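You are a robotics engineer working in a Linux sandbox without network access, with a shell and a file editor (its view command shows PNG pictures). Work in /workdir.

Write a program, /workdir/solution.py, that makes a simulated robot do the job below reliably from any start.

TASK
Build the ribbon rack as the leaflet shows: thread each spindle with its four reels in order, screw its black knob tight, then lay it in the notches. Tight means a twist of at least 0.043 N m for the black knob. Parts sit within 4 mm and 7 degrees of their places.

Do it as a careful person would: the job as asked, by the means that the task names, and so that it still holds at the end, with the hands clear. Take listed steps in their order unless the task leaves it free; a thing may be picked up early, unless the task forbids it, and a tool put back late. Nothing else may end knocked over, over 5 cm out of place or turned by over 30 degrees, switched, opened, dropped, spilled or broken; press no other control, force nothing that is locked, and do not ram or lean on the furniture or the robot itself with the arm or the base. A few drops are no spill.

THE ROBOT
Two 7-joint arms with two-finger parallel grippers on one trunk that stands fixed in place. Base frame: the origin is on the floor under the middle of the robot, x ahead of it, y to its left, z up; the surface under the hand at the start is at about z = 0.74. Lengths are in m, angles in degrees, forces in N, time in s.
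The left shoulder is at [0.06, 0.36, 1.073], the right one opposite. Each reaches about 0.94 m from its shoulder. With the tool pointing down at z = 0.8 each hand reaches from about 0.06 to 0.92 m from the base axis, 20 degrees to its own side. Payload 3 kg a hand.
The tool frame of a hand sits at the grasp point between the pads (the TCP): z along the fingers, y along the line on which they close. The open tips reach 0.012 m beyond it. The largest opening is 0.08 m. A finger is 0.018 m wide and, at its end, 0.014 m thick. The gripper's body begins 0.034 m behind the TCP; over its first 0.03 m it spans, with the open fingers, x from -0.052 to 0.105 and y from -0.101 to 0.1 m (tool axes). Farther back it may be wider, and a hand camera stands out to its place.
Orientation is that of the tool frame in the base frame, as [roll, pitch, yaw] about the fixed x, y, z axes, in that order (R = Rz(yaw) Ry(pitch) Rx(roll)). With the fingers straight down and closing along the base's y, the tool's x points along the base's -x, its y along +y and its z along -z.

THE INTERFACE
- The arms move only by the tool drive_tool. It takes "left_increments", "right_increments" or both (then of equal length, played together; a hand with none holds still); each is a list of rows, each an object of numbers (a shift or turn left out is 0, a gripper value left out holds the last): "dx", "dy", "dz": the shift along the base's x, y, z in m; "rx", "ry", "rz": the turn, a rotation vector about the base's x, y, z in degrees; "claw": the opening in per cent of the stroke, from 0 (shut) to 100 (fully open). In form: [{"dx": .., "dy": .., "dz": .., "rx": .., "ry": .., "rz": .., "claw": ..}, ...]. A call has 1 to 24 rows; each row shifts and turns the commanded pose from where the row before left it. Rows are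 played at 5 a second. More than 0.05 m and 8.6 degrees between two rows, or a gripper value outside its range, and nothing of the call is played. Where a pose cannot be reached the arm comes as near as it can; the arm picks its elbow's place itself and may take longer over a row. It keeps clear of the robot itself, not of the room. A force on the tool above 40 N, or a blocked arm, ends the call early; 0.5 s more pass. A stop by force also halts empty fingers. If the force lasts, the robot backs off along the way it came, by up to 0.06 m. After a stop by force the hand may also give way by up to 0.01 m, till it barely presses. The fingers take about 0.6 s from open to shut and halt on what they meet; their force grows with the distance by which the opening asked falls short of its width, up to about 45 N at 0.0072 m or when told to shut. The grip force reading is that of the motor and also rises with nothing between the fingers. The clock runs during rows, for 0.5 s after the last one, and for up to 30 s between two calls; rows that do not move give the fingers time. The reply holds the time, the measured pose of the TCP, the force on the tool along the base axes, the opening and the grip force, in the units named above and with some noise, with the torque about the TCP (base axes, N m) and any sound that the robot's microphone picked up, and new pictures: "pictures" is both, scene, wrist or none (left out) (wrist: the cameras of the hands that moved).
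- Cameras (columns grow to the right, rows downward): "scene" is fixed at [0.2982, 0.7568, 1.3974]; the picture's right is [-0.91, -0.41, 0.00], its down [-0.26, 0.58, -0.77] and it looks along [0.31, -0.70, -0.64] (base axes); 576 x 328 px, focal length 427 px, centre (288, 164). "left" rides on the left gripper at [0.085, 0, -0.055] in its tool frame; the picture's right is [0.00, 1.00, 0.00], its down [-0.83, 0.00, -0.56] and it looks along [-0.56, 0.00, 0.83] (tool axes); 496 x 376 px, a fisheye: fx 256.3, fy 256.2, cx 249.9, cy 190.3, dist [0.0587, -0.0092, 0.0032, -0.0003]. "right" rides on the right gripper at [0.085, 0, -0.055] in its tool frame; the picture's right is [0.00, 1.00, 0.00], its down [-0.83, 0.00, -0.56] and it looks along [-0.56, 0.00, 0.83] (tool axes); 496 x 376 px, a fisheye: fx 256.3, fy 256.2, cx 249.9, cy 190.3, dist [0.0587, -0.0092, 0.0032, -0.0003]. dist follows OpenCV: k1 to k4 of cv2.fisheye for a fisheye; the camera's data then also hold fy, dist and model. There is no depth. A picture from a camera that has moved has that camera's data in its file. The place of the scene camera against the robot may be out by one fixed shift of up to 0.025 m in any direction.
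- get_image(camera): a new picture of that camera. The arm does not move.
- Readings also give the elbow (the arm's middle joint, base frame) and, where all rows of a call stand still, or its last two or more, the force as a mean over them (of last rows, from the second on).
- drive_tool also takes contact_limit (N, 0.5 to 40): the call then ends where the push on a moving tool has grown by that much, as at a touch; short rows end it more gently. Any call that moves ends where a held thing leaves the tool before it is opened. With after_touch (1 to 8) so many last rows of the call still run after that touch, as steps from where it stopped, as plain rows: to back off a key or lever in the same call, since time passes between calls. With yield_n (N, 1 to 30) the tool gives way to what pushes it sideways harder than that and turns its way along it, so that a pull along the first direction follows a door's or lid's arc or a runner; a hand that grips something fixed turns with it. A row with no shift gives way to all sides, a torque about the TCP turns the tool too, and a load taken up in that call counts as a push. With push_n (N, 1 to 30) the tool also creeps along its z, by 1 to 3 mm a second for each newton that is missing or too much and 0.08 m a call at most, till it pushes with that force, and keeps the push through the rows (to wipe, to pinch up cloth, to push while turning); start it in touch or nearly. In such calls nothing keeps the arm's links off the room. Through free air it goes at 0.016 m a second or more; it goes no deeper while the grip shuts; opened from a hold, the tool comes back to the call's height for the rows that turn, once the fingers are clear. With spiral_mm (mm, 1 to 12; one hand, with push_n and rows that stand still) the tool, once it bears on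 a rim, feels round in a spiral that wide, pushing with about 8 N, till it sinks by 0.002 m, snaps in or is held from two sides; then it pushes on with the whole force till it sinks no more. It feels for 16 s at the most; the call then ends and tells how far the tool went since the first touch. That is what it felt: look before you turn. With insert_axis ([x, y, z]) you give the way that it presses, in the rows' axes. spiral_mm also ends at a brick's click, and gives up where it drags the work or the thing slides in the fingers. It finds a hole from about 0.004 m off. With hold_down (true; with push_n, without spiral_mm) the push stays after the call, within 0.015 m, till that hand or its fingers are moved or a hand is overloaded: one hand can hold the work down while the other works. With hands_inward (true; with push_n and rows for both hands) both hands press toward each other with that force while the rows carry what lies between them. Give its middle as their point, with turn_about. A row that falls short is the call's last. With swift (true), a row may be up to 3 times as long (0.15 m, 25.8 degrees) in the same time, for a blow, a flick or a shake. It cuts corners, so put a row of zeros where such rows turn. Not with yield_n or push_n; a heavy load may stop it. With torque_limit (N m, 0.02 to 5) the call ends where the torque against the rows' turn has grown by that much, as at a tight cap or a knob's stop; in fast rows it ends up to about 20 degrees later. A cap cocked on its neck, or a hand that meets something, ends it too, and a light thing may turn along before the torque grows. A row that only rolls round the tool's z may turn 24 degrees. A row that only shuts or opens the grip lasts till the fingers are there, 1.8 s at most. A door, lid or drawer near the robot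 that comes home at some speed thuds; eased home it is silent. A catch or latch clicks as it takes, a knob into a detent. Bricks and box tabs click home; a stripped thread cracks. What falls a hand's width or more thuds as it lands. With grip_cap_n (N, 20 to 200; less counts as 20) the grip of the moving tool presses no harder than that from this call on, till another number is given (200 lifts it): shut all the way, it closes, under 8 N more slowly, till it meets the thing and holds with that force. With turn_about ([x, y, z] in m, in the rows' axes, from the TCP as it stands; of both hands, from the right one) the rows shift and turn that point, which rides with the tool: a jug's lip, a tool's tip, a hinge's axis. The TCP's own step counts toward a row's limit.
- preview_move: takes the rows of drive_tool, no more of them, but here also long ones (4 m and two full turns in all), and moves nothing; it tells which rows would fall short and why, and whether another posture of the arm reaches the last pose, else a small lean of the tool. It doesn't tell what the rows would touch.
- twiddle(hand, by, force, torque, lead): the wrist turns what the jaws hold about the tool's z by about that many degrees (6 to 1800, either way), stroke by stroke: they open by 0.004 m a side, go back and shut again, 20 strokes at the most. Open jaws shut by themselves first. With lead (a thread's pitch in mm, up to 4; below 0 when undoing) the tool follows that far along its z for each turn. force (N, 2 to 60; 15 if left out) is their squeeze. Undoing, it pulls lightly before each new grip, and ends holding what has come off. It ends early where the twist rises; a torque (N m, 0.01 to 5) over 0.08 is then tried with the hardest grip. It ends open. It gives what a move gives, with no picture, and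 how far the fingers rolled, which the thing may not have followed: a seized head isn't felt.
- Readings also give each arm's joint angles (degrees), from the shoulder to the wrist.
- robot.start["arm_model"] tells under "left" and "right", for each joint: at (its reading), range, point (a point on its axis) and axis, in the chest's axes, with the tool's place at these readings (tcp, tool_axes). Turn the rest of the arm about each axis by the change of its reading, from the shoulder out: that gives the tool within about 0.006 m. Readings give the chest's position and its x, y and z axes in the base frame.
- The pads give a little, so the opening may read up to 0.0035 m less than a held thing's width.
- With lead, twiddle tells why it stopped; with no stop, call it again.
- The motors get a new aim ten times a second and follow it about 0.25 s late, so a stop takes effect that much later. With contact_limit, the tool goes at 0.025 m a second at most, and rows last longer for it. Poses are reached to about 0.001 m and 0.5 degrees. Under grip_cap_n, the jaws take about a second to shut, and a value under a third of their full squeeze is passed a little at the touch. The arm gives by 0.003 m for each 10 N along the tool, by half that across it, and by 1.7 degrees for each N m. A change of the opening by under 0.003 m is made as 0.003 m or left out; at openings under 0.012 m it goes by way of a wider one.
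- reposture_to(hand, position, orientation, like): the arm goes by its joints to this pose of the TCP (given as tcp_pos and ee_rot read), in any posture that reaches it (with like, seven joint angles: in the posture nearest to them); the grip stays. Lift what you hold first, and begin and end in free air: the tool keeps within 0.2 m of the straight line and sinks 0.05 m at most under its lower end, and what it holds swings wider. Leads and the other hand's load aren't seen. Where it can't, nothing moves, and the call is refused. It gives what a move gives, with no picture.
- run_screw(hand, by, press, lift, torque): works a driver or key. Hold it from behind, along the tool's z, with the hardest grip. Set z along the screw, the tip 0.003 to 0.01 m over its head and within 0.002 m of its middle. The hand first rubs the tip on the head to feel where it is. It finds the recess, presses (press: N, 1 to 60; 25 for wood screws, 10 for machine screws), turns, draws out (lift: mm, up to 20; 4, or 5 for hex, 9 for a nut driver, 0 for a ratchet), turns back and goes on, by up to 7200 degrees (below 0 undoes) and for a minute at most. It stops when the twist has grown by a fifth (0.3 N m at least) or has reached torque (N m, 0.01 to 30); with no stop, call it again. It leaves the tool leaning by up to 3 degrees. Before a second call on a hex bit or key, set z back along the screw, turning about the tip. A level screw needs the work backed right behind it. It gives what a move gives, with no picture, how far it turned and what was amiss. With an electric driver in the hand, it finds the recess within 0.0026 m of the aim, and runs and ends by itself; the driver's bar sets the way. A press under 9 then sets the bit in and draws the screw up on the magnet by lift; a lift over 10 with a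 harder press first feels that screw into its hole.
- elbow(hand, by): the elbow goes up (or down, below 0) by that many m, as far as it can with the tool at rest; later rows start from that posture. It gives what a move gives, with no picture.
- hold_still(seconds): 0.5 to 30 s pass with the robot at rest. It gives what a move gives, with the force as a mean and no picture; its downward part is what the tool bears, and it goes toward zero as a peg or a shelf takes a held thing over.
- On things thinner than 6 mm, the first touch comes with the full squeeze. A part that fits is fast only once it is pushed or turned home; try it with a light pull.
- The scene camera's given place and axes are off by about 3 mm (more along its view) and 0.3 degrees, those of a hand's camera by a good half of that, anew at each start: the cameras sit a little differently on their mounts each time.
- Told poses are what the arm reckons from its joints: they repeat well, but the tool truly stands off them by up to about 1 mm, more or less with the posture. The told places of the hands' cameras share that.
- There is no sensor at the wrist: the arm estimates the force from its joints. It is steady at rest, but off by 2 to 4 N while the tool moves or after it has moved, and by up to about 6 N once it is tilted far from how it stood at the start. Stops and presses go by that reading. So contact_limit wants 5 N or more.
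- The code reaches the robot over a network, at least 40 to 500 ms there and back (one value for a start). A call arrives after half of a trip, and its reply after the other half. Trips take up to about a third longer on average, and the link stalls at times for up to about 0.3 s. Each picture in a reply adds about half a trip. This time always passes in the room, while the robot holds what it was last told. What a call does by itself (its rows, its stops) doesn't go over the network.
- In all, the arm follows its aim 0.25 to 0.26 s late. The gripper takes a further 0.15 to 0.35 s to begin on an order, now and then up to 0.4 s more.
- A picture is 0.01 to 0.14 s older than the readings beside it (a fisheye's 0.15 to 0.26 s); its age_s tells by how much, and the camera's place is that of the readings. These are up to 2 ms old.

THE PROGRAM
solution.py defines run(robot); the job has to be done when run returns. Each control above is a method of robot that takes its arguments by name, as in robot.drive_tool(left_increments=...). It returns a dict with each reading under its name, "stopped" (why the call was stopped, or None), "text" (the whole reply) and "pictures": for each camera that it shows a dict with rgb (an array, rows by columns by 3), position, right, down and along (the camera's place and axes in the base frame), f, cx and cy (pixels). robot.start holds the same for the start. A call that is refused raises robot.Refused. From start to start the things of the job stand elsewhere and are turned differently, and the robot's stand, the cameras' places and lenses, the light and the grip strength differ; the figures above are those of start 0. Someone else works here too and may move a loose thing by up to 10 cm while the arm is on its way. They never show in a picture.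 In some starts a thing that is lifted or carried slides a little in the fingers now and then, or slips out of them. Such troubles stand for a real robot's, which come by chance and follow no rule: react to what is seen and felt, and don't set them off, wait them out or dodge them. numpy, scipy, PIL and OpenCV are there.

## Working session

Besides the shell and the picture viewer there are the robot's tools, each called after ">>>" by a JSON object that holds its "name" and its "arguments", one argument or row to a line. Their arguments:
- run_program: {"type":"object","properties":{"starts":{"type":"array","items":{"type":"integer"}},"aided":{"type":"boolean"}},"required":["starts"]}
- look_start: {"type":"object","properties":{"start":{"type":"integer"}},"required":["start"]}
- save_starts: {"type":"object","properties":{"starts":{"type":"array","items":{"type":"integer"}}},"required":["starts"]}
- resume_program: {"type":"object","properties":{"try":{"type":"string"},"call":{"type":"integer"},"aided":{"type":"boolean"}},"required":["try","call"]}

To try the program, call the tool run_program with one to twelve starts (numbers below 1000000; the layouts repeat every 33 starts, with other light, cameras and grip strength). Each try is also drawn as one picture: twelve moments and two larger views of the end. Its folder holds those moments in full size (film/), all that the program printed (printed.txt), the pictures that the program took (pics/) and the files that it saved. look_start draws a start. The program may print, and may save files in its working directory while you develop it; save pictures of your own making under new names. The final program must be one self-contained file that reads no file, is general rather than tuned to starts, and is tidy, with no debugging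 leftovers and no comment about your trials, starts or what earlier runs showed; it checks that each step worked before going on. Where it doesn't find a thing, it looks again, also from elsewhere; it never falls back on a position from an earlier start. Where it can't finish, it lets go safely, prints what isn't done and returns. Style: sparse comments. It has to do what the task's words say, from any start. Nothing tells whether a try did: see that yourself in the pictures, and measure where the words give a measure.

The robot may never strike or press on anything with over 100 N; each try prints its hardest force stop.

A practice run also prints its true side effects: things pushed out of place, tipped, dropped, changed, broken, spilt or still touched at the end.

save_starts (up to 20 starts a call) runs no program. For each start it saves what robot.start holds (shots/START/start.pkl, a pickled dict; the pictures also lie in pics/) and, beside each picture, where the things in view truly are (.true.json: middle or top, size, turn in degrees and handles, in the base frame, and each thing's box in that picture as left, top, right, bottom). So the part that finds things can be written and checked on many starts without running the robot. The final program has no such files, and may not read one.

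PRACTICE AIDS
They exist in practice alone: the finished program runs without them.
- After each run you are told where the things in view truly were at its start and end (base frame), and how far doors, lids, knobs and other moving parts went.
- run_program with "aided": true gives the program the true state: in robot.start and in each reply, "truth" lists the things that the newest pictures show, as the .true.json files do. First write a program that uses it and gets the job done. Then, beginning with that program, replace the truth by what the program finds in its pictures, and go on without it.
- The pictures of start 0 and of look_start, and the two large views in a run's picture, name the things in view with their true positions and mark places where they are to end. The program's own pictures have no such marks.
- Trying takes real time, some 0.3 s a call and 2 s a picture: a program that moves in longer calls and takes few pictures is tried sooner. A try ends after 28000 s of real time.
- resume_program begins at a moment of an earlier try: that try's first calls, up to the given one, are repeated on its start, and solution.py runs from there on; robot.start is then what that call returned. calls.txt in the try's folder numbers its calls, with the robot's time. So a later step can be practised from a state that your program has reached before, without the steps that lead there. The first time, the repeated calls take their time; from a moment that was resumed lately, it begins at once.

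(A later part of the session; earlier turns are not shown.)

```bash
cd /workdir && cat src/a_geometry.py src/b_parts.py src/f_plan.py
```

```text
"""Builds the ribbon rack: two cheeks in the base, two threaded spindles in the notches."""
import collections
import contextlib
import copy
import itertools

import cv2
import numpy as np
from scipy.optimize import least_squares
from scipy.spatial import ConvexHull, cKDTree
from scipy.spatial.transform import Rotation

TABLE = 0.74
X, Y, UP = np.eye(3)
FLAT = np.array([1., 1., 0.])
norm = np.linalg.norm


# ---------------------------------------------------------------- geometry

def rot(vector):
    return Rotation.from_rotvec(vector, degrees=True).as_matrix()


def rotvec(R):
    return Rotation.from_matrix(R).as_rotvec(degrees=True)


def unit(v):
    return v / np.maximum(norm(v, axis=-1, keepdims=True), 1e-12)


def heading(angle):
    a = np.radians(angle)
    return np.stack([np.cos(a), np.sin(a), 0 * a], -1)


def bearing(v):
    return np.degrees(np.arctan2(v[..., 1], v[..., 0]))


def wrap(angle):
    return (angle + 180) % 360 - 180


def pose(p=(0, 0, 0), R=np.eye(3)):
    T = np.eye(4)
    T[:3, :3], T[:3, 3] = R, p
    return T


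def inv(T):
    return pose(-T[:3, 3] @ T[:3, :3], T[:3, :3].T)


def apply(T, points):
    return points @ T[:3, :3].T + T[:3, 3]


def raised(T, by):
    return pose(UP * by) @ T


def apart(A, B):
    return norm(A[:3, 3] - B[:3, 3])


def nudge(change):
    return pose(change[:3], rot(change[3:6]))


class Piece:
    """A convex solid of one tint; shapes are lists of pieces. Pieces tinted like the table only hide others."""

    def __init__(self, tint, points):
        hull = ConvexHull(points)
        self.tint = tint
        self.points = hull.points[hull.vertices]
        self.planes = np.unique(hull.equations.round(7), axis=0)
        self.centre = self.points.mean(0)
        self.radius = norm(self.points - self.centre, axis=1).max()
        a, b = hull.points[hull.simplices], hull.points[np.roll(hull.simplices, 1, 1)]
        cloud = np.linspace(a, b, int(self.radius / .004) + 2).reshape(-1, 3)
        self.cloud = cloud[np.unique(np.rint(cloud / min(.007 + self.radius / 20, .02)), axis=0, return_index=True)[1]]

    def moved(self, T):
        piece, normals = copy.copy(self), self.planes[:, :3] @ T[:3, :3].T
        piece.points, piece.centre, piece.cloud = (apply(T, p) for p in (self.points, self.centre, self.cloud))
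        piece.planes = np.c_[normals, self.planes[:, 3] - normals @ T[:3, 3]]
        return piece

    def entry(self, origin, rays):
        """How far each ray runs before it enters the piece."""
        depth = np.full(len(rays), np.inf)
        to = self.centre - origin
        close = to @ to - np.maximum(rays @ to, 0) ** 2 < self.radius ** 2
        if close.any():
            slope = rays[close] @ self.planes[:, :3].T + 1e-12
            t = -(self.planes[:, :3] @ origin + self.planes[:, 3]) / slope
            near, far = np.where(slope < 0, t, -np.inf).max(1), np.where(slope > 0, t, np.inf).min(1)
            depth[close] = np.where((near < far) & (near > 0), near, np.inf)
        return depth


def turned(tint, *profile):
    """A round piece from (radius, height) pairs in mm."""
    ring = heading(np.arange(0, 360, 12)) * 1.0036
    return Piece(tint, np.vstack([ring * r + UP * z for r, z in profile]) / 1000)


def box(tint, xs, ys, zs):
    return Piece(tint, np.array(list(itertools.product(xs, ys, zs))) / 1000)


def plate(tint, xs, *corners):
    """A flat piece from (y, z) corners in mm."""
    return Piece(tint, np.array([(x, y, z) for x in xs for y, z in corners]) / 1000)


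def slab(tint, half_x, half_y, corner, zs):
    arc = heading(np.arange(0, 91, 30))[:, :2] * corner + [half_x - corner, half_y - corner]
    return Piece(tint, np.array([(i * x, j * y, z) for x, y in arc for i in (1, -1) for j in (1, -1) for z in zs]) / 1000)


# ---------------------------------------------------------------- the parts

# log colour against the table top: (brightness, red - green, green - blue) and the spread of each
TINTS = {
    'table': ((-.05, 0, 0), (.3, .055, .06)),
    'white': ((.2, 0, 0), (.3, .07, .07)),
    'black': ((-1.15, .01, -.06), (.3, .09, .1)),
    'wood': ((-.25, .17, .24), (.4, .07, .09)),
    'brown': ((-1.15, .31, .25), (.4, .08, .1)),
    'red': ((-.85, 1.05, -.08), (.5, .22, .14)),
    'orange': ((-.55, .62, .7), (.5, .13, .17)),
    'yellow': ((-.35, .16, 1.05), (.5, .11, .25)),
    'green': ((-.75, -.56, .62), (.5, .16, .17)),
    'teal': ((-.65, -.95, -.03), (.5, .25, .13)),
    'blue': ((-.65, -.4, -.65), (.5, .15, .17)),
    'purple': ((-.55, .36, -.68), (.5, .12, .15)),
    'pink': ((-.15, .54, -.29), (.45, .13, .11)),
}
TINT_INDEX = {name: i for i, name in enumerate(TINTS)}
TINT_MEAN, TINT_SPREAD = np.array(list(TINTS.values()), np.float32).transpose(1, 0, 2)

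# from the leaflet, head to knob: the front spindle (ruler side), then the back one
ORDER = (('red', 'orange', 'yellow', 'green'), ('teal', 'blue', 'purple', 'pink'))
REELS = ORDER[0] + ORDER[1]

REEL, COLLAR, SHOULDER, TIP, MIDDLE = .024, .029, .129, .134, .079  # a reel's height; heights on a spindle
SLOT, NOTCH, BASE_TOP, TAB, AXLE = .059, .034, .014, .008, .0555  # on the base
SPREAD = 0, .003, .003, .003, 0  # how the reels and the knob sit along a level spindle
LEAFLET_LEAN = .577


def cheek_shape():
    faces = (-4.5, 4.5)
    pieces = [plate('brown', faces, (-60, 8), (60, 8), (60, 46), (-60, 46)),
              plate('brown', faces, (-34, 0), (34, 0), (35, 8), (-35, 8)),
              plate('brown', faces, (-27.3, 46), (27.3, 46), (27.3, 62), (23.5, 70), (-23.5, 70), (-27.3, 62))]
    for s in (1, -1):
        pieces.append(plate('brown', faces, (40.7 * s, 46), (60 * s, 46), (60 * s, 58), (52 * s, 70), (44.5 * s, 70), (40.7 * s, 62)))
    return pieces


def reel_shape(tint):
    return [turned(tint, (23.5, 1.1), (23.5, 22.9)), *(turned(tint, (24.9, z), (24.9, z + .1)) for z in (0, 23.9)),
            *(turned('table', (25, z), (25, z + 1.1)) for z in (.05, 22.85)), turned('white', (12, -.05), (12, 24.05))]


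SHAPES = {
    'base': [slab('wood', 84.1, 81.1, 8, (13.9, 14)), slab('brown', 85, 82, 9, (0, 13)),
             box('brown', (53.5, 64.5), (-36, 36), (13.9, 14.05)), box('brown', (-53.5, -64.5), (-36, 36), (13.9, 14.05)),
             box('yellow', (-76, 76), (-77, -65), (13.9, 14.05))],
    'block': [slab('wood', 50, 55, 6, (0, 15.5))],
    'leaflet': [Piece('table', [(x + z * LEAFLET_LEAN, y, z) for x in (-.005, .01) for y in (-.235, .235) for z in (0, .27)])],
    'cheek': cheek_shape(),
    'spindle': [turned('wood', (16.8, 0), (17.8, 1), (17.8, 13.4)), turned('wood', (11, 26), (11, 29)),
                turned('wood', (4.9, 13), (4.9, 128.3)), turned('yellow', (2.7, 128.3), (2.7, 133.5))],
    'knob': [turned('black', (14.7, 17), (14.7, 29), (12.8, 31)), turned('black', (5.8, 3), (5.8, 17)), turned('black', (11, 0), (11, 3))],
    **{tint: reel_shape(tint) for tint in REELS},
}

# the gripper in its tool frame; the finger is the one on +y, shut
PALM = [box('table', (-24, 24), (-101, 101), (-34, -110)), box('table', (-53, -30), (-20, 20), (-42, -85))]
FINGER = [box('black', (-9.5, 9.5), (0, 14), (-9, 12)), plate('table', (-10, 10), (0, -8), (14, -4), (27, -22), (27, -34), (8, -34))]
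CAMERA = pose((.085, 0, -.055), np.array([[0, -.8266, -.5628], [1, 0, 0], [0, -.5628, .8266]]))


# ---------------------------------------------------------------- things and grips

# boxes round the hand by their corners, for y > 0; the first two ride with the finger
HAND = np.array([[(-10.5, 0, -5), (10.5, 15, 12)], [(-10.5, 0, -34), (10.5, 27, -5)], [(-24, 0, -50), (24, 102, -34)],
                 [(-33, 0, -110), (33, 102, -50)], [(-54, 0, -110), (0, 21, -42)], [(30, 0, -110), (100, 18, -44)],
                 [(100, 0, -110), (113, 18, -52)], [(-55, 0, -260), (55, 55, -110)]]) / 1000
ROUND = np.array([pose(R=rot(UP * a)) for a in range(0, 360, 10)])
ANGLES = (0, 10, -10, 20, -20, 30, 38, 45, 52, -35, -45, -55)


def hand_boxes(width):
    boxes = HAND.copy()
    boxes[:2, :, 1] += width / 2
    return boxes


def fill(boxes, count):
    """Points through the boxes and their mirror images."""
    steps = np.array(list(itertools.product(np.linspace(0, 1, count), repeat=3)))
    points = (boxes[:, :1] + (boxes[:, 1:] - boxes[:, :1]) * steps).reshape(-1, 3)
    return np.vstack([points, points * [1, -1, 1]])


def distance(boxes, T, points):
    """From the boxes at a pose, and their mirror images, to the nearest of the points."""
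    local = apply(inv(T), points)[:, None]
    local[..., 1] = abs(local[..., 1])
    return (np.maximum(np.maximum(boxes[:, 0] - local, local - boxes[:, 1]), 0) ** 2).sum(-1).min(initial=1) ** .5


class Grip:
    """A tool pose in a part's frame, the part's width there and how much the grip is disliked."""

    def __init__(self, girth, T, cost=0):
        self.girth, self.T, self.cost = girth, T, cost
        self.opening = min(girth * 1.1 + .016, .08)

    def turned(self, turn):
        return Grip(self.girth, turn @ self.T, self.cost)


def grip_at(girth, height, angle, shift=0, back=0, turn=0):
    """A grip near a part's axis, the fingers swung by angle from the top about their closing line."""
    T = pose(R=rot(UP * turn)) @ pose((shift, 0, height), rot(Y * angle) @ DOWN) @ pose(-UP * back)
    return Grip(girth, T, 20 * abs(shift) + 200 * back)


def by_faces(length):
    """Grips on the two ends of a round part that lies on its side."""
    return [Grip(length, grip_at(0, length / 2, 90, back=.004).T @ pose(R=rot(UP * a)), 1) for a in (90, -90)]


BY_KNOB = grip_at(.029, SHOULDER + .023, 0)
BY_REEL = [Grip(.049, grip_at(0, COLLAR + 1.5 * REEL, 90 + a, shift).T @ pose(R=rot(UP * turn)), turn / 400 + abs(a) / 3)
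           for a, shift in ((0, -.002), (15, .002), (-15, .002)) for turn in (0, 180)]
BY_EDGES = [Grip(.062, pose((.0085, y, .039), rot(Y * -90) @ rot(UP * a)), 1) for y in (.048, -.048) for a in (90, -90)]


class Thing:
    def __init__(self, kind, T):
        self.kind, self.T = kind, T
        self.name = kind + ' reel' * (kind in REELS)
        self.core, self.parts, self.lost = SHAPES[kind], {}, False  # parts: the things mounted on it, with their seats
        self.turns, self.tilts, grips = ROUND, [0], []  # the poses that look alike, and the ways it can rest
        if kind == 'cheek':
            self.turns, self.tilts = ROUND[::18], [0, 90]
            grips = [grip_at(.009, .058, a, s, turn=90) for a in ANGLES for s in (0, .016, -.016, .05, -.05)] + BY_EDGES
        elif kind == 'spindle':
            self.tilts = [0, 96.3]
            grips = [grip_at(.01, .11, a) for a in ANGLES] + [grip_at(.035, .007, a) for a in (96, -96, 120, -115)]
            grips += [grip_at(.01, .05, a, back=.004) for a in (96, -96, 120, -115)]
        elif kind == 'knob':
            self.tilts = [0, 90, 180]
            grips = [grip_at(.029, .022, a, back=b) for a in ANGLES for b in (0, .005, .01)]
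            grips += [grip_at(.029, .022, -38, back=.01), grip_at(.029, .015, -128, back=.003), grip_at(.029, .016, 180)]
            grips += [grip_at(.029, .024, a, back=.002) for a in (90, -90)] + by_faces(.031)
        elif kind in REELS:
            self.turns, self.tilts = np.vstack([ROUND, pose(UP * REEL, rot(Y * 180)) @ ROUND]), [0, 90]
            grips = [grip_at(.049, .016, a, back=b) for a in ANGLES for b in (0, .004, .009)]
            grips += [grip_at(.049, .012, 90, back=.002)] + by_faces(REEL)
        self.grips = [grip for grip in grips if distance(HAND[2:], grip.T, self.points) > .004]

    @property
    def pieces(self):
        pieces, level = list(self.core), self.kind == 'spindle' and abs(self.T[2, 2]) < .5
        for (part, seat), slide in zip(self.parts.items(), SPREAD):
            pieces += [p.moved(raised(seat, slide * level)) for p in part.pieces]
        return pieces

    @property
    def body(self):
        return self.pieces, self.T

    @property
    def points(self):
        return np.vstack([p.cloud for p in self.pieces if p.tint != 'white' and (p.tint != 'table' or p is self.core[0])])

    @property
    def cloud(self):
        return apply(self.T, self.points)

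    @property
    def upright(self):
        return (self.T @ self.turns)[:, 2, 2].max() > .99

    @property
    def plain(self):
        """Whether it looks the same from all sides."""
        return abs(self.T[2, 2]) > .99 and self.kind not in ('base', 'block', 'cheek')

    def resting(self, tilt):
        T = pose(R=rot(Y * tilt))
        corners = apply(T, np.vstack([p.points for p in self.pieces]))
        return pose(UP * (TABLE - corners[:, 2].min()) - (corners.min(0) + corners.max(0)) * FLAT / 2) @ T


def above_table(boxes, poses):
    return (poses[:, 2, :3] @ fill(boxes, 2).T).min(1) + poses[:, 2, 3] > TABLE + .0005


def room(arm, poses, width, points, load=None):
    """The gap between the hand, with its wrist and its load, and the points, at each pose; none if it meets the table."""
    boxes = hand_boxes(width)
    if load:
        cloud = apply(arm.grasp, load.points)
        boxes = np.vstack([boxes, [[cloud.min(0) * [1, 0, 1], np.maximum(cloud.max(0), cloud.min(0) * [1, -1, 1])]]])
    gaps = above_table(boxes, poses).astype(float)
    wrist, forearm, _ = arm.links(poses)
    for k in np.flatnonzero(gaps):
        near = points[norm(points - poses[k, :3, 3], axis=1) < .2 + .25 * norm(poses[k, :2, 2])]
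        limb = arm.shoulder + wrist[k] - forearm[k] * np.array([0, .08, .16])[:, None]
        gaps[k] = min(distance(boxes, poses[k], near), norm(near[:, None] - limb, axis=-1).min(initial=1) - .075)
    return gaps


def cheapest(arm, poses, width, points, bound=np.inf):
    """The cost and index of the best pose for the hand to come down to."""
    lean = np.degrees(np.arccos(np.clip(-poses[:, 2, 2], -1, 1)))
    costs = arm.strain(poses) + (lean / 25) ** 2 + lean / 40 + (poses[:, 2, 1] / .07) ** 2
    costs[(lean > 57) | ~above_table(hand_boxes(width), poses)] = np.inf
    best = bound, None
    for k in np.argsort(costs):
        if costs[k] >= best[0]:
            break
        way = np.array([raised(poses[k], h) for h in ((0, .025, .05, .08) if lean[k] > 5 else (0,))])
        gap = room(arm, way, width, points).min()
        if gap > .004:
            best = min(best, (costs[k] + (max(.025 - gap, 0) / .01) ** 2, k), key=lambda b: b[0])
    return best if best[1] is not None else (np.inf, None)


def meeting(giver, held, taker, grip):
    """The cost and the giver's tool pose for holding a thing out so that the taker can get a grip on it."""
    relative = inv(held.T) @ grip.T
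    if not -.5 < relative[2, 2] < .7:
        return np.inf, None
    boxes, points = hand_boxes(grip.opening), fill(hand_boxes(held.opening), 6)
    gap = min(distance(boxes, relative @ pose(-UP * back), points) for back in (0, .03))
    up, across = -unit(UP + relative[:3, 2]), unit(relative[:3, 2] - UP)
    level = pose(R=np.array([across, np.cross(up, across), up])) @ pose(-relative[:3, 3])
    poses = np.array([pose((x, .04, .965), rot(UP * (90 * giver.side + a))) @ level for x in (.62, .68) for a in range(-30, 31, 15)])
    costs = giver.strain(poses) + taker.strain(poses @ relative) + (max(.025 - gap, 0) / .01) ** 2 + 10 * abs(poses[:, 2, 1])
    return costs.min() if gap > .004 else np.inf, poses[costs.argmin()]
```

```bash
cd /workdir && cat src/c_vision.py src/d_search.py
```

```text
# ---------------------------------------------------------------- vision

def log_colour(rgb):
    r, g, b = np.moveaxis(np.log(rgb + 4), -1, 0)
    return np.stack([(r + g + b) / 3, r - g, g - b], -1)


def cast(origin, rays, scene):
    """Depth and tint of the first hit of each ray in a list of (pieces, pose); the tint is -1 for none."""
    depth, tint = np.full(len(rays), np.inf), np.full(len(rays), -1)
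    for pieces, T in scene:
        o, d = apply(inv(T), origin), rays @ T[:3, :3]
        for piece in pieces:
            t = piece.entry(o, d)
            tint[t < depth] = TINT_INDEX[piece.tint]
            depth = np.minimum(depth, t)
    return depth, tint


class Camera:
    """A hand's fisheye: its mount, the error of its arm's readings and the table's colour in it."""

    def __init__(self):
        self.mount, self.offset = CAMERA, np.zeros(3)
        self.table = None


class View:
    def __init__(self, camera, picture, told, width, held=()):
        self.camera, self.told, self.width, self.held = camera, told, width, list(held)
        self.rgb = np.float32(picture['rgb'])
        self.size = np.array(self.rgb.shape[1::-1])
        self.focal, self.centre = np.array([picture['f'], picture['fy']]), np.array([picture['cx'], picture['cy']]) - .5
        self.lens = np.r_[np.array(picture['dist'])[::-1], 1]
        grid = np.stack(np.meshgrid(*(np.arange(2, n, 4) for n in self.size)), -1)
        rays = self.rays(grid.reshape(-1, 2))
        hidden = np.isfinite(cast(self.origin, rays, self.hand + self.held)[0]).reshape(grid.shape[:2])
        self.free = cv2.dilate(np.uint8(hidden), np.ones((3, 3))) == 0
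        self.table = self.table_colour(rays[self.free.ravel()], self.rgb[2::4, 2::4][self.free])

    def table_colour(self, rays, rgb):
        spot = self.origin + rays * ((self.origin[2] - TABLE) / np.maximum(-rays[:, 2], 1e-3))[:, None]
        colour = log_colour(rgb[(abs(spot[:, 0] - .69) < .19) & (abs(spot[:, 1]) < .6)])
        if self.camera.table is None:
            self.camera.table = np.median(colour, 0)
        grey = colour[norm(colour[:, 1:] - self.camera.table[1:], axis=1) < .1]
        if len(grey) > 200:
            self.camera.table = np.r_[np.percentile(grey[:, 0], 60), self.camera.table[1:]]
        return np.float32(self.camera.table)

    @property
    def tool(self):
        return pose(self.camera.offset) @ self.told

    @property
    def hand(self):
        return [(PALM, self.tool)] + [(FINGER, self.tool @ pose(Y * s * self.width / 2, np.diag([s, s, 1]))) for s in (1, -1)]

    @property
    def place(self):
        return self.tool @ self.camera.mount

    @property
    def origin(self):
        return self.place[:3, 3]

    def project(self, points):
        q = apply(inv(self.place), points)
        r = np.hypot(q[..., 0], q[..., 1]) + 1e-12
        t = np.minimum(np.arctan2(r, q[..., 2]), 1.6)
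        return self.centre + self.focal * q[..., :2] * (t * np.polyval(self.lens, t * t) / r)[..., None]

    def rays(self, pixels):
        q = (pixels - self.centre) / self.focal
        t = r = norm(q, axis=-1, keepdims=True) + 1e-12
        for _ in range(5):
            t = r / np.polyval(self.lens, t * t)
        return np.concatenate([q * np.sin(t) / r, np.cos(t)], -1) @ self.place[:3, :3].T

    def shows(self, pixels):
        return (abs(pixels - self.size / 2) < self.size / 2 - 4).all(-1) & (norm(pixels - self.centre, axis=-1) < 285)

    def likeness(self, rgb):
        """The share of each tint in each colour."""
        colour = log_colour(rgb) - self.table
        miss = sum(((colour[..., i, None] - TINT_MEAN[:, i]) / TINT_SPREAD[:, i]) ** 2 for i in range(3))
        weight = (1 + miss / 6) ** -4.5
        return weight / weight.sum(-1, keepdims=True)

    def outline(self, pieces, T, others):
        """Points on the visible outline of a part, their normals in the picture and the tints inside and outside."""
        eye = apply(inv(T), self.origin)
        found = []
        for piece in [p for p in pieces if p.tint != 'table']:
            along = unit(piece.centre - eye)
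            right = unit(np.cross(along, [.3, .5, .81]))
            d = piece.points - eye
            flat = d @ np.array([right, np.cross(along, right)]).T / np.maximum(d @ along, 1e-4)[:, None]
            loop = piece.points[cv2.convexHull(np.float32(flat), returnPoints=False)[:, 0]]
            edges = np.roll(loop, -1, 0) - loop
            pixels = self.project(apply(T, loop))
            ends = np.cumsum(np.r_[0, norm(np.roll(pixels, -1, 0) - pixels, axis=1) + 1e-9])
            at = np.interp(np.arange(1, ends[-1], max(2.5, ends[-1] / 120)), ends, np.arange(len(ends)))
            i = np.minimum(at.astype(int), len(loop) - 1)
            found.append(np.c_[loop[i] + edges[i] * (at - i)[:, None], unit(edges[i]), np.full(len(i), TINT_INDEX[piece.tint])])
        found = np.vstack(found)
        points, inner = found[:, :3], found[:, 6].astype(int)
        pixels = self.project(apply(T, points))
        normals = unit(self.project(apply(T, points + 1e-4 * found[:, 3:6])) - pixels)[:, ::-1] * [1, -1]
        probes = pixels + normals * np.array([-.8, .8, 2.5])[:, None, None]
        rays = self.rays(probes.reshape(-1, 2))
        depth, tint = (a.reshape(3, -1) for a in cast(self.origin, rays, [(pieces, T)] + others + self.held))
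        hand = cast(self.origin, rays, self.hand)[0].reshape(3, -1)
        own = norm(points - eye, axis=1)
        keep = (tint[0] == inner) & (tint[1] != inner) & (tint[2] != inner) & self.shows(pixels)
        keep &= (depth[1:].min(0) > own * .96) & (hand.min(0) > own + .025) & (depth[0] > own * .88)
        return points[keep], normals[keep], inner[keep], tint[1, keep]

    def edges(self, pixels, normals, inner, reach):
        """Where along each normal the inner tint ends, in pixels, and how plainly."""
        steps = np.arange(-reach - 3, reach + 4)
        path = np.float32(pixels[:, None] + normals[:, None] * steps[:, None])
        across = np.float32(normals[:, None, ::-1] * [1, -1])
        rgb = sum(cv2.remap(self.rgb, path + k * across, None, cv2.INTER_LINEAR, borderMode=cv2.BORDER_REPLICATE) for k in (-1, 0, 1)) / 3
        n = np.arange(len(pixels))
        like = self.likeness(rgb)
        like[..., 1] += like[..., 0]
        like = like[n, :, inner]
        colour = log_colour(rgb) * [.6, 1, 1]
        plain = np.maximum(like[:, :-6] + like[:, 1:-5] - like[:, 5:-1] - like[:, 6:], 0) / 2
        slope = norm(colour[:, 4:-2] - colour[:, 2:-4], axis=-1)
        best = np.argmax((plain + .02) * slope / (1 + (steps[3:-3] / (reach + 1)) ** 2), 1)
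        window = rgb[n[:, None], best[:, None] + np.arange(7)]
        middle = window.mean(1, keepdims=True) + 4
        linear = (window / middle) @ np.array([[.2, 1, 0], [.2, -1, 1], [.2, 0, -1]])
        drops = -np.diff(linear, axis=1)
        drops = np.maximum((drops * drops[:, 1:5].sum(1, keepdims=True)).sum(-1), 0)
        drops = np.maximum(drops - .3 * drops.max(1, keepdims=True), 1e-12)
        return best - reach + drops @ np.arange(-2.5, 3) / drops.sum(1), plain[n, best]


def fit(pieces, T, views, slack, frame=None, others=(), reaches=(9, 5, 3, 3)):
    """Lays a part's outline on the pictures. slack: how far it may shift (m) and turn (degrees) in the frame's axes.
    Gives the pose, the share of the outline that was found and the number of its points in sight."""
    frame = pose(T[:3, 3]) if frame is None else frame
    slack, local = np.array(slack, float), inv(frame) @ T
    free = np.flatnonzero(slack)
    state, quality = np.zeros(6), 0.

    def placed(s):
        return frame @ nudge(s * slack) @ local

    for reach in reaches:
        marks = []
        for view in views:
            points, normals, inner, _ = view.outline(pieces, placed(state), list(others))
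            if len(points):
                pixels = view.project(apply(placed(state), points))
                coarse = np.hypot(.9, .08 / norm(apply(placed(state), points) - view.origin, axis=1))
                shift, plain = view.edges(pixels, normals, inner, round(reach * coarse.mean()))
                marks.append((view, points, normals / coarse[:, None], ((pixels * normals).sum(1) + shift) / coarse, plain))
        if not marks:
            return T, 0., 0

        def misses(s):
            moved_to = placed(s)
            return np.concatenate([(v.project(apply(moved_to, p)) * n).sum(1) - at for v, p, n, at, _ in marks])

        trust = np.minimum(np.concatenate([m[4] for m in marks]) / .4, 1)
        miss = misses(state)
        J = np.array([(misses(state + np.eye(6)[i] * .01) - miss) / .01 for i in free]).T.reshape(len(miss), -1)
        step = np.zeros(len(free))
        for scale in np.geomspace(reach, reach / 5, 6):
            w = trust / (1 + ((miss + J @ step) / scale) ** 2) ** 2
            step = -np.linalg.solve(J.T * w @ J + np.eye(len(free)) * 3, J.T @ (w * miss) + state[free] * 3)
        state[free] += step
        quality = (trust / (1 + ((miss + J @ step) / 1.3) ** 4)).sum() / (len(miss) + 5)
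    return placed(state), quality, len(miss)


class Votes:
    """How many of the views see each tint through each cell above the table."""
    CELL = .004
    LEVELS = TABLE + np.array([.012, .026, .044, .066, .095, .125])

    def __init__(self, views):
        self.xs, self.ys = np.arange(.42, 1.04, self.CELL), np.arange(-.66, .68, self.CELL)
        cells = np.stack(np.meshgrid(self.LEVELS, self.ys, self.xs, indexing='ij')[::-1], -1)
        total, weight = 0, 0
        for view in views:
            pixels = view.project(cells)
            u, v = np.moveaxis(np.clip(pixels + .5, 0, view.size - 1).astype(int), -1, 0)
            w = np.float32(view.shows(pixels) * view.free[v // 4, u // 4] * (.25 / norm(cells - view.origin, axis=-1)) ** 3)
            total = total + view.likeness(cv2.GaussianBlur(view.rgb, (0, 0), .7))[v, u] * w[..., None]
            weight = weight + w
        self.share = total / (weight[..., None] + .1)

    def pattern(self, pieces, rest):
        """The votes that a part would get, less their mean, by (level, tint)."""
        corners = apply(rest, np.vstack([p.points for p in pieces]))
        n = int(norm(corners[:, :2], axis=1).max() / self.CELL) + 5
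        span = np.arange(-n, n + 1) * self.CELL
        eyes = heading(np.arange(0, 360, 45)) * np.array([.08, .2] * 4)[:, None] + UP * (TABLE + .32)
        kernels = {}
        for level in np.flatnonzero(self.LEVELS < corners[:, 2].max() + .006):
            cells = np.stack(np.meshgrid(span, span, self.LEVELS[level]), -1).reshape(-1, 3)
            seen = np.array([cast(eye, unit(cells - eye), [(pieces, rest)])[1] for eye in eyes]).reshape(-1, len(span), len(span))
            near = cv2.dilate(np.uint8((seen >= 0).mean(0) > .45), cv2.getStructuringElement(cv2.MORPH_ELLIPSE, (9, 9))) > 0
            for tint in np.unique(seen[seen > TINT_INDEX['white']]):
                share = (seen == tint).mean(0)
                if share.max() > .45:
                    kernels[level, tint] = np.float32((share - share[near].mean()) * near)
        return kernels

    def peaks(self, pieces, rest, yaws, count=4):
        """The likeliest poses of a part that rests so, with their scores."""
        kernels = self.pattern(pieces, rest)
        power = {key: (k * k).sum() for key, k in kernels.items()}
        scores = np.zeros((len(yaws), len(self.ys), len(self.xs)), np.float32)
        for (level, tint), kernel in kernels.items():
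            share, middle = np.ascontiguousarray(self.share[level, ..., tint]), len(kernel) // 2
            for i, yaw in enumerate(yaws):
                turned_kernel = cv2.warpAffine(kernel, cv2.getRotationMatrix2D((middle, middle), -float(yaw), 1), kernel.shape)
                scores[i] += cv2.filter2D(share, -1, turned_kernel) / power[level, tint] ** .5
        best = scores.max(0) / sum(p ** .5 for p in power.values())
        rows, cols = np.nonzero((best == cv2.dilate(best, np.ones((7, 7)))) & (best > .2))
        order = np.argsort(-best[rows, cols])[:count]
        return [(best[r, c], pose((self.xs[c], self.ys[r], 0), rot(UP * yaws[scores[:, r, c].argmax()])) @ rest)
                for r, c in zip(rows[order], cols[order])]

    def leaflet(self):
        """The pose of the leaflet's foot: the leaning plane on which the views agree about printed colours."""
        printed = (self.share[..., TINT_INDEX['black']:] ** 2).sum(-1)
        level, along = np.meshgrid(np.arange(1, len(self.LEVELS)), np.arange(-.18, .181, .008))
        back = (self.LEVELS[level] - TABLE) * LEAFLET_LEAN
        feet = np.stack(np.meshgrid(np.arange(.86, .97, self.CELL), np.arange(-.3, .4, .01)), -1).reshape(-1, 1, 1, 2)
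        best = 0, None
        for yaw in range(-24, 25, 2):
            spots = feet + np.stack([back, along], -1) @ rot(UP * yaw)[:2, :2].T
            col, line = np.moveaxis(np.rint((spots - [self.xs[0], self.ys[0]]) / self.CELL).astype(int), -1, 0)
            score = printed[level, line, np.minimum(col, len(self.xs) - 1)].mean((1, 2))
            if score.max() > best[0]:
                best = score.max(), pose((*feet[score.argmax()].ravel(), TABLE), rot(UP * yaw))
        return best[1]


def calibrate(views, reels):
    """Fits each camera's mount and each arm's offset so that all views agree on the reels' white rings."""
    cameras, marks = list(dict.fromkeys(view.camera for view in views)), []
    for view in views:
        seen = []
        for i, (pieces, T, others) in enumerate(reels):
            T, quality, _ = fit(pieces, T, [view], (.01, .01, 0, 0, 0, 0), others=others, reaches=(7, 4))
            if quality > .4:
                T, quality, _ = fit(pieces[-1:], T, [view], (.01, .01, 0, 0, 0, 0), others=others + [(pieces[:-1], T)], reaches=(2, 2))
                if quality > .65:
                    seen.append([i, *view.project(apply(T, UP * REEL))])
        if seen:
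            marks.append((view, np.array(seen)))
    tops = np.reshape([apply(T, UP * REEL) for _, T, _ in reels], (-1, 3))
    spread = np.array([.003] * 3 + [.4] * 3 + [.0007, .0007, .001])
    size = len(cameras) * len(spread)

    def misses(x):
        for camera, change in zip(cameras, x[:size].reshape(len(cameras), -1) * spread):
            camera.mount, camera.offset = CAMERA @ nudge(change), change[6:]
        points = tops + x[size:].reshape(-1, 2) @ np.eye(2, 3) * .01
        return np.concatenate([(v.project(points[m[:, 0].astype(int)]) - m[:, 1:]).ravel() / .3 for v, m in marks] + [x])

    misses(least_squares(misses, np.zeros(size + 2 * len(reels)), loss='soft_l1').x)
```

```bash
cd /workdir && cat src/e_arm.py hooks.py rep.py t17.py t18.py; cat ex16.py; diff <(cat src_024/h_job.py | grep -n "BY_REEL" ) /dev/null; grep -n "BY_REEL" src_024/f_plan.py; sed -n '/def put_spindle/,/def wound/p' src_024/h_job.py
```

```text
# ---------------------------------------------------------------- the arms

class Trouble(Exception):
    pass


DOWN = np.diag([-1., 1., -1.])


def attitude(yaw, lean=(0, 0)):
    """Fingers down, the camera looking toward yaw, the fingers then leant toward (x, y) in degrees."""
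    return rot([lean[1], -lean[0], 0]) @ rot(UP * yaw) @ DOWN


def yaw_and_lean(R):
    z = R[:, 2]
    lean = unit(z[:2]) * np.degrees(np.arctan2(norm(z[:2]), -z[2]))
    return bearing((attitude(0, lean).T @ R)[:, 0] * [1, -1, 1]), lean


def row(shift=(0, 0, 0), turn=(0, 0, 0)):
    return dict(zip(('dx', 'dy', 'dz', 'rx', 'ry', 'rz'), map(float, [*shift, *turn])))


def claw(width):
    return {'claw': float(np.clip(width / .0008, 0, 100))}


class Arm:
    def __init__(self, robot, readings, name):
        self.robot, self.readings, self.name = robot, readings, name
        self.side = 1 if name == 'left' else -1
        self.shoulder = readings['chest position'] + readings['arm_model'][name]['point'][0] @ np.array(readings['chest axes'])
        self.home = pose((.52, .66 * self.side, 1.), attitude(0))
        self.camera = Camera()
        self.load = self.grasp = self.grip = None  # the thing held, its pose in the tool's frame and the grip on it

    def read(self, key):
        return np.array(self.readings[f'{self.name}_{key}'])

    @property
    def told(self):
        return pose(self.read('tcp_pos'), Rotation.from_euler('xyz', self.read('ee_rot'), degrees=True).as_matrix())

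    @property
    def tool(self):
        return pose(self.camera.offset) @ self.told

    @property
    def width(self):
        return float(self.read('gripper_width'))

    def links(self, poses):
        """With the elbow up: the wrist's middle from the shoulder, the forearm's axis and the way from wrist to flange."""
        z = poses[..., :3, 2]
        flange = poses[..., :3, 3] - .207 * z - self.shoulder
        forearm = unit(flange * FLAT)
        for _ in range(3):
            out = unit(forearm - z * (forearm * z).sum(-1, keepdims=True))
            wrist = flange - .088 * out
            span = norm(wrist, axis=-1)
            dip = np.arccos(np.clip((span ** 2 + .0476) / (.7856 * span), -1, 1)) + .2116 - np.arcsin(wrist[..., 2] / span)
            forearm = unit(wrist * FLAT) * np.cos(dip)[..., None] - UP * np.sin(dip)[..., None]
        return wrist, forearm, out

    def posture(self, poses):
        """How far the arm is stretched, and the wrist's three angles, the last from mid range."""
        x, z = poses[..., :3, 0], poses[..., :3, 2]
        wrist, forearm, out = self.links(poses)
        twist = np.arccos(np.clip((unit(np.cross(forearm, z)) * unit(np.cross(UP, wrist))).sum(-1), -1, 1))
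        bend = np.arccos(np.clip((forearm * z).sum(-1), -1, 1))
        roll = np.arctan2((np.cross(out, x) * z).sum(-1), -(out * x).sum(-1))
        return norm(wrist, axis=-1), np.degrees(twist), np.degrees(bend), wrap(np.degrees(roll) * self.side + 45)

    def strain(self, poses):
        """How awkward each pose is; infinite where it is out of reach."""
        stretch, twist, bend, roll = self.posture(poses)
        cost = np.maximum(stretch - .69, 0) * 60 + (twist / 60) ** 2 * 15 / (bend + 1) + (roll / 150) ** 6 + abs(roll) * .001
        return np.where((stretch < .716) & (twist < 95) & (bend > 6 + twist / 5) & (abs(roll) < 152), cost, np.inf)

    def between(self, start, goal, step=.04):
        """Poses on the straight way to a goal, turning the way that keeps the wrist in its range."""
        ends = []
        for T in (start, goal):
            yaw, lean = yaw_and_lean(T[:3, :3])
            near = bearing(T[:3, 3] - self.shoulder) + (self.posture(T)[3] - 45) * self.side
            ends.append(np.r_[T[:3, 3], near + wrap(yaw - near), lean])
        change = ends[1] - ends[0]
        count = int(max(norm(change[:3]) / step, (abs(change[3]) + norm(change[4:])) / 8)) + 1
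        return [pose(s[:3], attitude(s[3], s[4:])) for s in np.linspace(*ends, count + 1)[1:]]

    def drive(self, rows, **options):
        for i in range(0, len(rows), 24):
            try:
                reply = self.robot.drive_tool(**{f'{self.name}_increments': rows[i:i + 24]}, **options)
            except self.robot.Refused as refusal:
                raise Trouble(f'a move was refused: {refusal}')
            self.readings.update(reply)
            if self.load:
                self.load.T = self.tool @ self.grasp
                if self.width < self.grip.girth - .004 or 'left the tool' in (reply['stopped'] or ''):
                    thing, self.load = self.load, None
                    thing.lost = True
                    raise Trouble(f'the {thing.name} slipped out')
            if reply['stopped']:
                return reply['stopped']

    def rows(self, goals, step=.04):
        rows, now = [], self.tool
        for goal in goals:
            for T in self.between(now, goal, step):
                rows.append(row(T[:3, 3] - now[:3, 3], rotvec(T[:3, :3] @ now[:3, :3].T)))
                now = T
            rows.append(row())
        return rows

    def miss(self, goal):
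        """The distance from a pose, a degree counting as a millimetre."""
        return max(norm(goal[:3, 3] - self.tool[:3, 3]), norm(rotvec(goal[:3, :3] @ self.tool[:3, :3].T)) / 1000)

    def move(self, *goals, within=.004, step=.04, width=None):
        for _ in range(4):
            rows = self.rows(goals, step)
            rows[-1].update(claw(width) if width else {})
            stopped = self.drive(rows)
            if stopped:
                raise Trouble(f'the {self.name} arm stopped: {stopped}')
            goals = goals[-1:]
            if self.miss(goals[0]) < within:
                return
        if self.miss(goals[0]) > max(within, .0015):
            raise Trouble(f'the {self.name} arm fell short')

    def straighten(self, where):
        """If the elbow has drifted aside, goes to a pose in free air and brings it back up there."""
        joints = self.read('joint angles')
        if abs(joints[2]) > 28:
            self.move(where, within=.05)
            like = [-bearing(self.links(self.tool)[0]) * self.side, 25, 0, joints[3], 0, joints[5], self.posture(self.tool)[3] - 45]
            with contextlib.suppress(self.robot.Refused):
                self.readings.update(self.robot.reposture_to(
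                    hand=self.name, position=self.read('tcp_pos').tolist(), orientation=self.read('ee_rot').tolist(), like=list(map(float, like))))

    def feel(self, goal, force=8):
        """Goes slowly toward a pose until it touches; gives the way that was left."""
        self.drive(self.rows([goal], .01), contact_limit=force)
        return norm(goal[:3, 3] - self.tool[:3, 3])

    def jaws(self, *widths):
        if self.drive([claw(width) for width in widths]):
            self.drive([claw(widths[-1])])

    def look(self):
        self.drive([row()])
        reply = self.robot.get_image(camera=self.name)
        self.readings.update(reply)
        return View(self.camera, reply['pictures'][self.name], self.told, self.width, [self.load.body] if self.load else [])


import pickle as _pk, time as _time, traceback as _tb, functools as _ft
_LOG=[]; _R=[None]
np.set_printoptions(precision=4,suppress=True,linewidth=200)
def _who(n=3): return '/'.join([f.name for f in _tb.extract_stack()[:-2] if f.name[0] not in '<_' and f.name not in('run','build','step')][-n:])
_look=Arm.look
def _logged(self,*a):
    v=_look(self,*a); r=self.readings; _R[0]=r
    _LOG.append(dict(tag=_who(),hand=self.name,told=v.told,width=v.width,truth=r.get('truth'),time=r['time'],joints=self.read('joint angles'),
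        pic={k:x for k,x in r['pictures'][self.name].items() if k!='rgb'},png=cv2.imencode('.png',r['pictures'][self.name]['rgb'])[1],mount=self.camera.mount,offset=self.camera.offset,
        things=[(t.kind,t.T,[(p.tint,p.points) for p in t.pieces[len(t.core):]],t.lost) for t in _J[0].things],held=self.load and _J[0].things.index(self.load)))
    v.number=len(_LOG)-1
    return v
Arm.look=_logged
_J=[None]; _init=Handling.__init__
class _Spy:
    def __init__(s,r): s.r=r; s.n=0
    def __getattr__(s,k):
        f=getattr(s.r,k)
        if not callable(f) or k=='Refused': return f
        def g(**kw):
            o=f(**kw); s.n+=1
            x=[l for l in o['text'].split('\n') if l.startswith('heard') or ('stopped' in l and 'as much as was asked' not in l)]
            if x: print(f'   [{s.n}] {k} {_who()}',x)
            return o
        return g
def _i(self,robot): _J[0]=self; _S[0]=_Spy(robot); _init(self,_S[0])
_S=[None]; Handling.__init__=_i
def _err(thing):
    T=[t for t in (_R[0].get('truth') or []) if thing.kind in t['name'].split() and not (thing.kind=='cheek' and 'block' in t['name'])]
    if not T: return ''
    c=apply(thing.T,UP*{'base':.007,'block':.008,'cheek':.035,'spindle':.067,'knob':.0155}.get(thing.kind,.012))
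    t=min(T,key=lambda t:norm(t['centre']-c)); return 'err %s'%((c-t['centre'])*1e3).round(1)
_fit=fit; _Q=[None]; _QQ=[]; _LT=[0]
def fit(*a,**k):
    r=_fit(*a,**k); _LT[0]=((r[0][:3,3]-a[1][:3,3])*1e3).round(1); _Q[0]='q %.2f n %d'%r[1:]; _QQ.append(r[1]); return r
def _trace(name,after):
    f=getattr(Job,name)
    def g(self,*a,**k):
        r=f(self,*a,**k); m=after(self,r,*a)
        if m: print(f'[{_S[0].n}] #{len(_LOG)-1} t{self.arms[0].readings["time"]:.0f} {name}',m)
        return r
    setattr(Job,name,g)
_exp=Handling.expect
def _e(self,thing,view):
    b=thing.T
    try: _exp(self,thing,view)
    finally: print(f'    #{view.number} {_who(2)} {thing.kind} {_Q[0]} moved {((thing.T[:3,3]-b[:3,3])*1e3).round(1)} {_err(thing)}')
Handling.expect=_e
_cg=Handling.check_grasp
def _c(self,arm,view):
    b=arm.grasp; t=arm.load; n0=len(_QQ)
    try: _cg(self,arm,view)
    finally: print(f'    #{view.number} grasp {t.kind} q {max(_QQ[n0:]):.2f} moved {((arm.grasp[:3,3]-b[:3,3])*1e3).round(1)} {rotvec(arm.grasp[:3,:3]@b[:3,:3].T).round(1)} {_err(t)}')
Handling.check_grasp=_c
_trace('pick',lambda s,r,arm,t,g:f'{t.kind} {arm.name} lean {norm(yaw_and_lean(arm.tool[:3,:3])[1]):.0f} cost {g.cost:.1f} w {arm.width}')
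_trace('hand_over',lambda s,r,*a:'done')
_trace('lower',lambda s,r,arm,goal,*a:f'{arm.load.kind} at {arm.load.T[:3,3]} dz {(arm.load.T[2,3]-goal[2,3])*1e3:.1f} F {arm.read("force")} {_err(arm.load)}')
_trace('stays',lambda s,r,arm,t:f'{r} {_Q[0]} {_LT[0]} '+str([(x['name'][:5],x['centre']) for x in _R[0].get('truth') or [] if norm(np.array(x['centre'][:2])-t.T[:2,3])<.01 and 'reel' not in x['name']]))
_trace('seated',lambda s,r,t,*a:f'{t.kind} {r} {_Q[0]}')
_trace('knob_height',lambda s,r,*a:f'{r*1e3:.2f} {_Q[0]}')
_trace('search',lambda s,r,t,*a:f'{t.kind} lost {t.lost} {t.T[:3,3]} tilt {np.degrees(np.arccos(np.clip(t.T[2,2],-1,1))):.0f} {_err(t)}' if s.surveys>1 or t.lost else '')
_trace('take_stock',lambda s,r:f'leaflet {s.things[-1].T[:3,3]} {bearing(s.things[-1].T[:3,0]):.0f}')
_le=Arm.straighten
def _l(a,w):
    b=a.read('joint angles'); n=_S[0].n; _le(a,w)
    if _S[0].n>n: print(f'    [{n}] elbow {b[:3]} -> {a.read("joint angles")[:3]}', 'stopped-big' if abs(b[2])>60 else '')
Arm.straighten=_l
_st=Job.stroke
def _s(arm,*a):
    F=[]; d=arm.drive
    def dd(*b,**k):
        o=d(*b,**k); F.append(float(arm.read('force')[2])); return o
    arm.drive=dd
    try: r=_st(arm,*a)
    finally: del arm.drive
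    a=F; T=_R[0].get('truth') or []
    near=lambda k:min([t for t in T if k in t['name']],key=lambda t:norm(t['centre']-arm.tool[:3,3]),default={'centre':0,'yaw':0})
    print(f'    [{_S[0].n}] stroke',a,'knob',near('knob')['centre'],near('knob')['yaw'],'spindle',near('spindle')['yaw'],'j7',arm.read('joint angles')[6]); return r
Job.stroke=staticmethod(_s)
_run=run
def run(robot):
    try: _run(robot)
    finally:
        _pk.dump(_LOG,open('log.pkl','wb')); print('cpu',_time.process_time(),'calls',_S[0].n); print(' '*3000)
import sys,re,glob,pickle,numpy as np
# compact report of a run: rep.py NNN [start...]
ORDER='red orange yellow green teal blue purple pink'.split()
def check(truth):
    b=[t for t in truth if 'base' in t['name']]
    if not b: return 'no base'
    b=b[0]; a=np.radians(b['yaw']); R=np.array([[np.cos(a),np.sin(a),0],[-np.sin(a),np.cos(a),0],[0,0,1]]); out={}
    for t in truth:
        p=R@(np.array(t['centre'])-[*b['centre'][:2],0])*1e3; w=t['name'].split()
        if w[-1]=='reel': i=ORDER.index(w[0]); g=[(-36+24*(i%4),-34 if i<4 else 34,795.5)]
        elif w[-1]=='cheek': g=[(s*59,0,781) for s in(1,-1)]
        elif w[-1]=='knob': g=[(65.5,s*34,795.5) for s in(1,-1)]
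        elif w[-1]=='spindle': g=[(-12,s*34,795.5) for s in(1,-1)]
        else: continue
        out.setdefault(w[-1],[]).append(min((p-x for x in np.array(g)),key=np.linalg.norm))
    return ' '.join(f'{k}x{len(v)} {np.array(v)[np.abs(v).argmax(0),range(3)].round(1)}' for k,v in out.items())
if __name__=='__main__':
  for d in sorted(glob.glob(f'/workdir/runs/{sys.argv[1]}_start*'),key=lambda d:int(d.split('start')[1])):
    if sys.argv[2:] and d.split('start')[1] not in sys.argv[2:]: continue
    try: Ls=[l.rstrip() for l in open(d+'/printed.txt') if l.strip()]
    except FileNotFoundError: continue
    print('==',d.split('/')[-1]); rel=[]; n=0
    for i,l in enumerate(Ls):
        q=re.search(r' q (\d\.\d\d)',l); e=re.search(r'err \[(.*)\]',l); m=re.search(r'moved \[(.*?)\]',l); dz=re.search(r'dz (\S+)',l)
        s=re.search(r'stroke .*\] (\S+) spindle (\S+) j7',l)
        if s: rel.append(float(s.group(1))-float(s.group(2)))
        if 'pick spindle' in l and len(rel)>3: print('  turns',(-np.diff(rel)+20)%360//1-20); rel=[]
        big=lambda x,t: x and np.abs(np.array(x.group(1).split(),float)).max()>t
        odd=(q and float(q.group(1))<.53 and 'False' not in l) or big(e,2.6) or big(m,4.9) or (dz and abs(float(dz.group(1)))>2.2)
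        if odd or not l.lstrip().startswith(('[','#')) or 'heard' in l or 'stopped' in l or ' search ' in l:
            n+=1
            if n<22 or i>len(Ls)-4: print(re.sub(r' +',' ',l.strip())[:170])
    try: print('  end',check(pickle.load(open(d+'/log.pkl','rb'))[-1]['truth'] or []))
    except FileNotFoundError: pass
from dev import *
L,_=loadrun('025_start32'); V=[l['view'] for l in L[36:50]]
class J(Handling):
    def __init__(s): s.arms=[]
j=J(); j.things=scene_of(L[49]); t=[t for t in j.things if t.kind=='cheek'][0]; t.lost=True
print(t.T[:3,3],[ (x['centre'],x['yaw'],x.get('tilt')) for x in L[45]['truth'] if 'notched' in x['name']])
votes=Votes(V); last=t.T
for tilt in (0,90):
    t.T=t.resting(tilt)
    for sc,T in votes.peaks(*t.body,np.arange(0,360,6)):
        out=[]
        for h in (0,.012,.024):
            t.T=raised(T,h); g=h>0
            F,q,n=fit(*t.body,V,(.006,.006,.005*g,6*g,6*g,4),others=j.around(t)); out.append((F[:3,3].round(3).tolist(),round(q,2),n))
        print(tilt,round(sc,2),T[:3,3].round(3),round(bearing(T[:3,1])),out)
from dev import *
for s in (25,26,27,29,30):
    L,_=loadrun(f'025_start{s}')
    for i,l in enumerate(L):
        if l['tag'].endswith('stays') and L[i-1]['tag'].endswith('stays'):
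            sp=min([t for t in scene_of(l) if t.kind=='spindle'],key=lambda t:apart(t.T,l['told'])); up=l['told'][2,3]-L[i-1]['told'][2,3]
            z=[(t['centre'][2]) for t in l['truth'] if 'spindle' in t['name'] and norm(t['centre'][:2]-sp.T[:2,3])<.01]
            print(s,i,round(up,4),z,[round(fit(sp.pieces,raised(sp.T,h),[l['view']],(1e-4,1e-4,0,0,0,0),reaches=(3,))[1],2) for h in (0,up)],
              [round(fit(sp.pieces,raised(sp.T,h),[L[i-1]['view']],(1e-4,1e-4,0,0,0,0),reaches=(3,))[1],2) for h in (0,up)],
              [round((fit(sp.pieces,raised(sp.T,h),[l['view']],(.001,.001,.005,0,0,0))[0][2,3]-sp.T[2,3])*1e3,1) for h in (0,up/2,up)])


_DROPS={'cheek':(35,.03),'spindle':(35,.02),'red':(56,.06),'knob':(50,.08)}
_hv=Handling.hover
def _h(self,arm,over,target):
    t=arm.load
    if t.kind in _DROPS and not t.parts and t.upright:
        tilt,h=_DROPS.pop(t.kind); spot=self.spots(t,False,wide=.13)[0]
        best=None
        for yaw in range(0,360,20):
            for az in range(0,360,20):
                T=pose(spot,rot(heading(az)*(tilt+25*(t.kind=='red')))@rot(UP*yaw)); T=raised(T,TABLE+h-apply(T,t.points)[:,2].min())
                tool=T@inv(arm.grasp)
                c=arm.strain(tool)+abs(tool[2,1])*20
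                if np.isfinite(c) and (best is None or c<best[0]) and room(arm,tool[None],arm.grip.opening,self.obstacles())[0]>.01: best=c,tool
        if best:
            self.travel(arm,best[1]); arm.load=None; arm.jaws(arm.grip.opening+.004); t.lost=True
            raise Trouble(f'TEST dropped the {t.name}')
    return _hv(self,arm,over,target)
Handling.hover=_h
1d0
< 172:            spindle.grips, spindle.tilts = [BY_KNOB] + BY_REELS, [0, 90]
51:BY_REELS = [Grip(.049, grip_at(0, COLLAR + 2 * REEL - down, 90 + a, shift).T @ pose(R=rot(UP * turn)), turn / 400 + abs(a) / 3)
    def put_spindle(self, spindle, base, seat):
        if BY_KNOB not in spindle.grips:
            self.tighten(spindle)
            spindle.grips, spindle.tilts = [BY_KNOB] + BY_REELS, [0, 90]
        arm = self.fetch(spindle, base.T @ seat, base)
        goal, short = self.reach(arm, base.T @ seat, base), 0
        for other in [apply(base.T @ T, t.points) for t, T in base.parts.items() if t.kind == 'spindle']:
            short = .006  # the hand stays above the other spindle's reels
            while short < .025 and distance(HAND[2:], raised(goal, short) @ inv(arm.grasp), other) < .003:
                short += .002
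        self.lower(arm, raised(goal, short), base, .043 - short, 0 if short else .002)
        return self.let_go(arm, spindle, .054)

    @staticmethod
    def wound(arm, tool):
```

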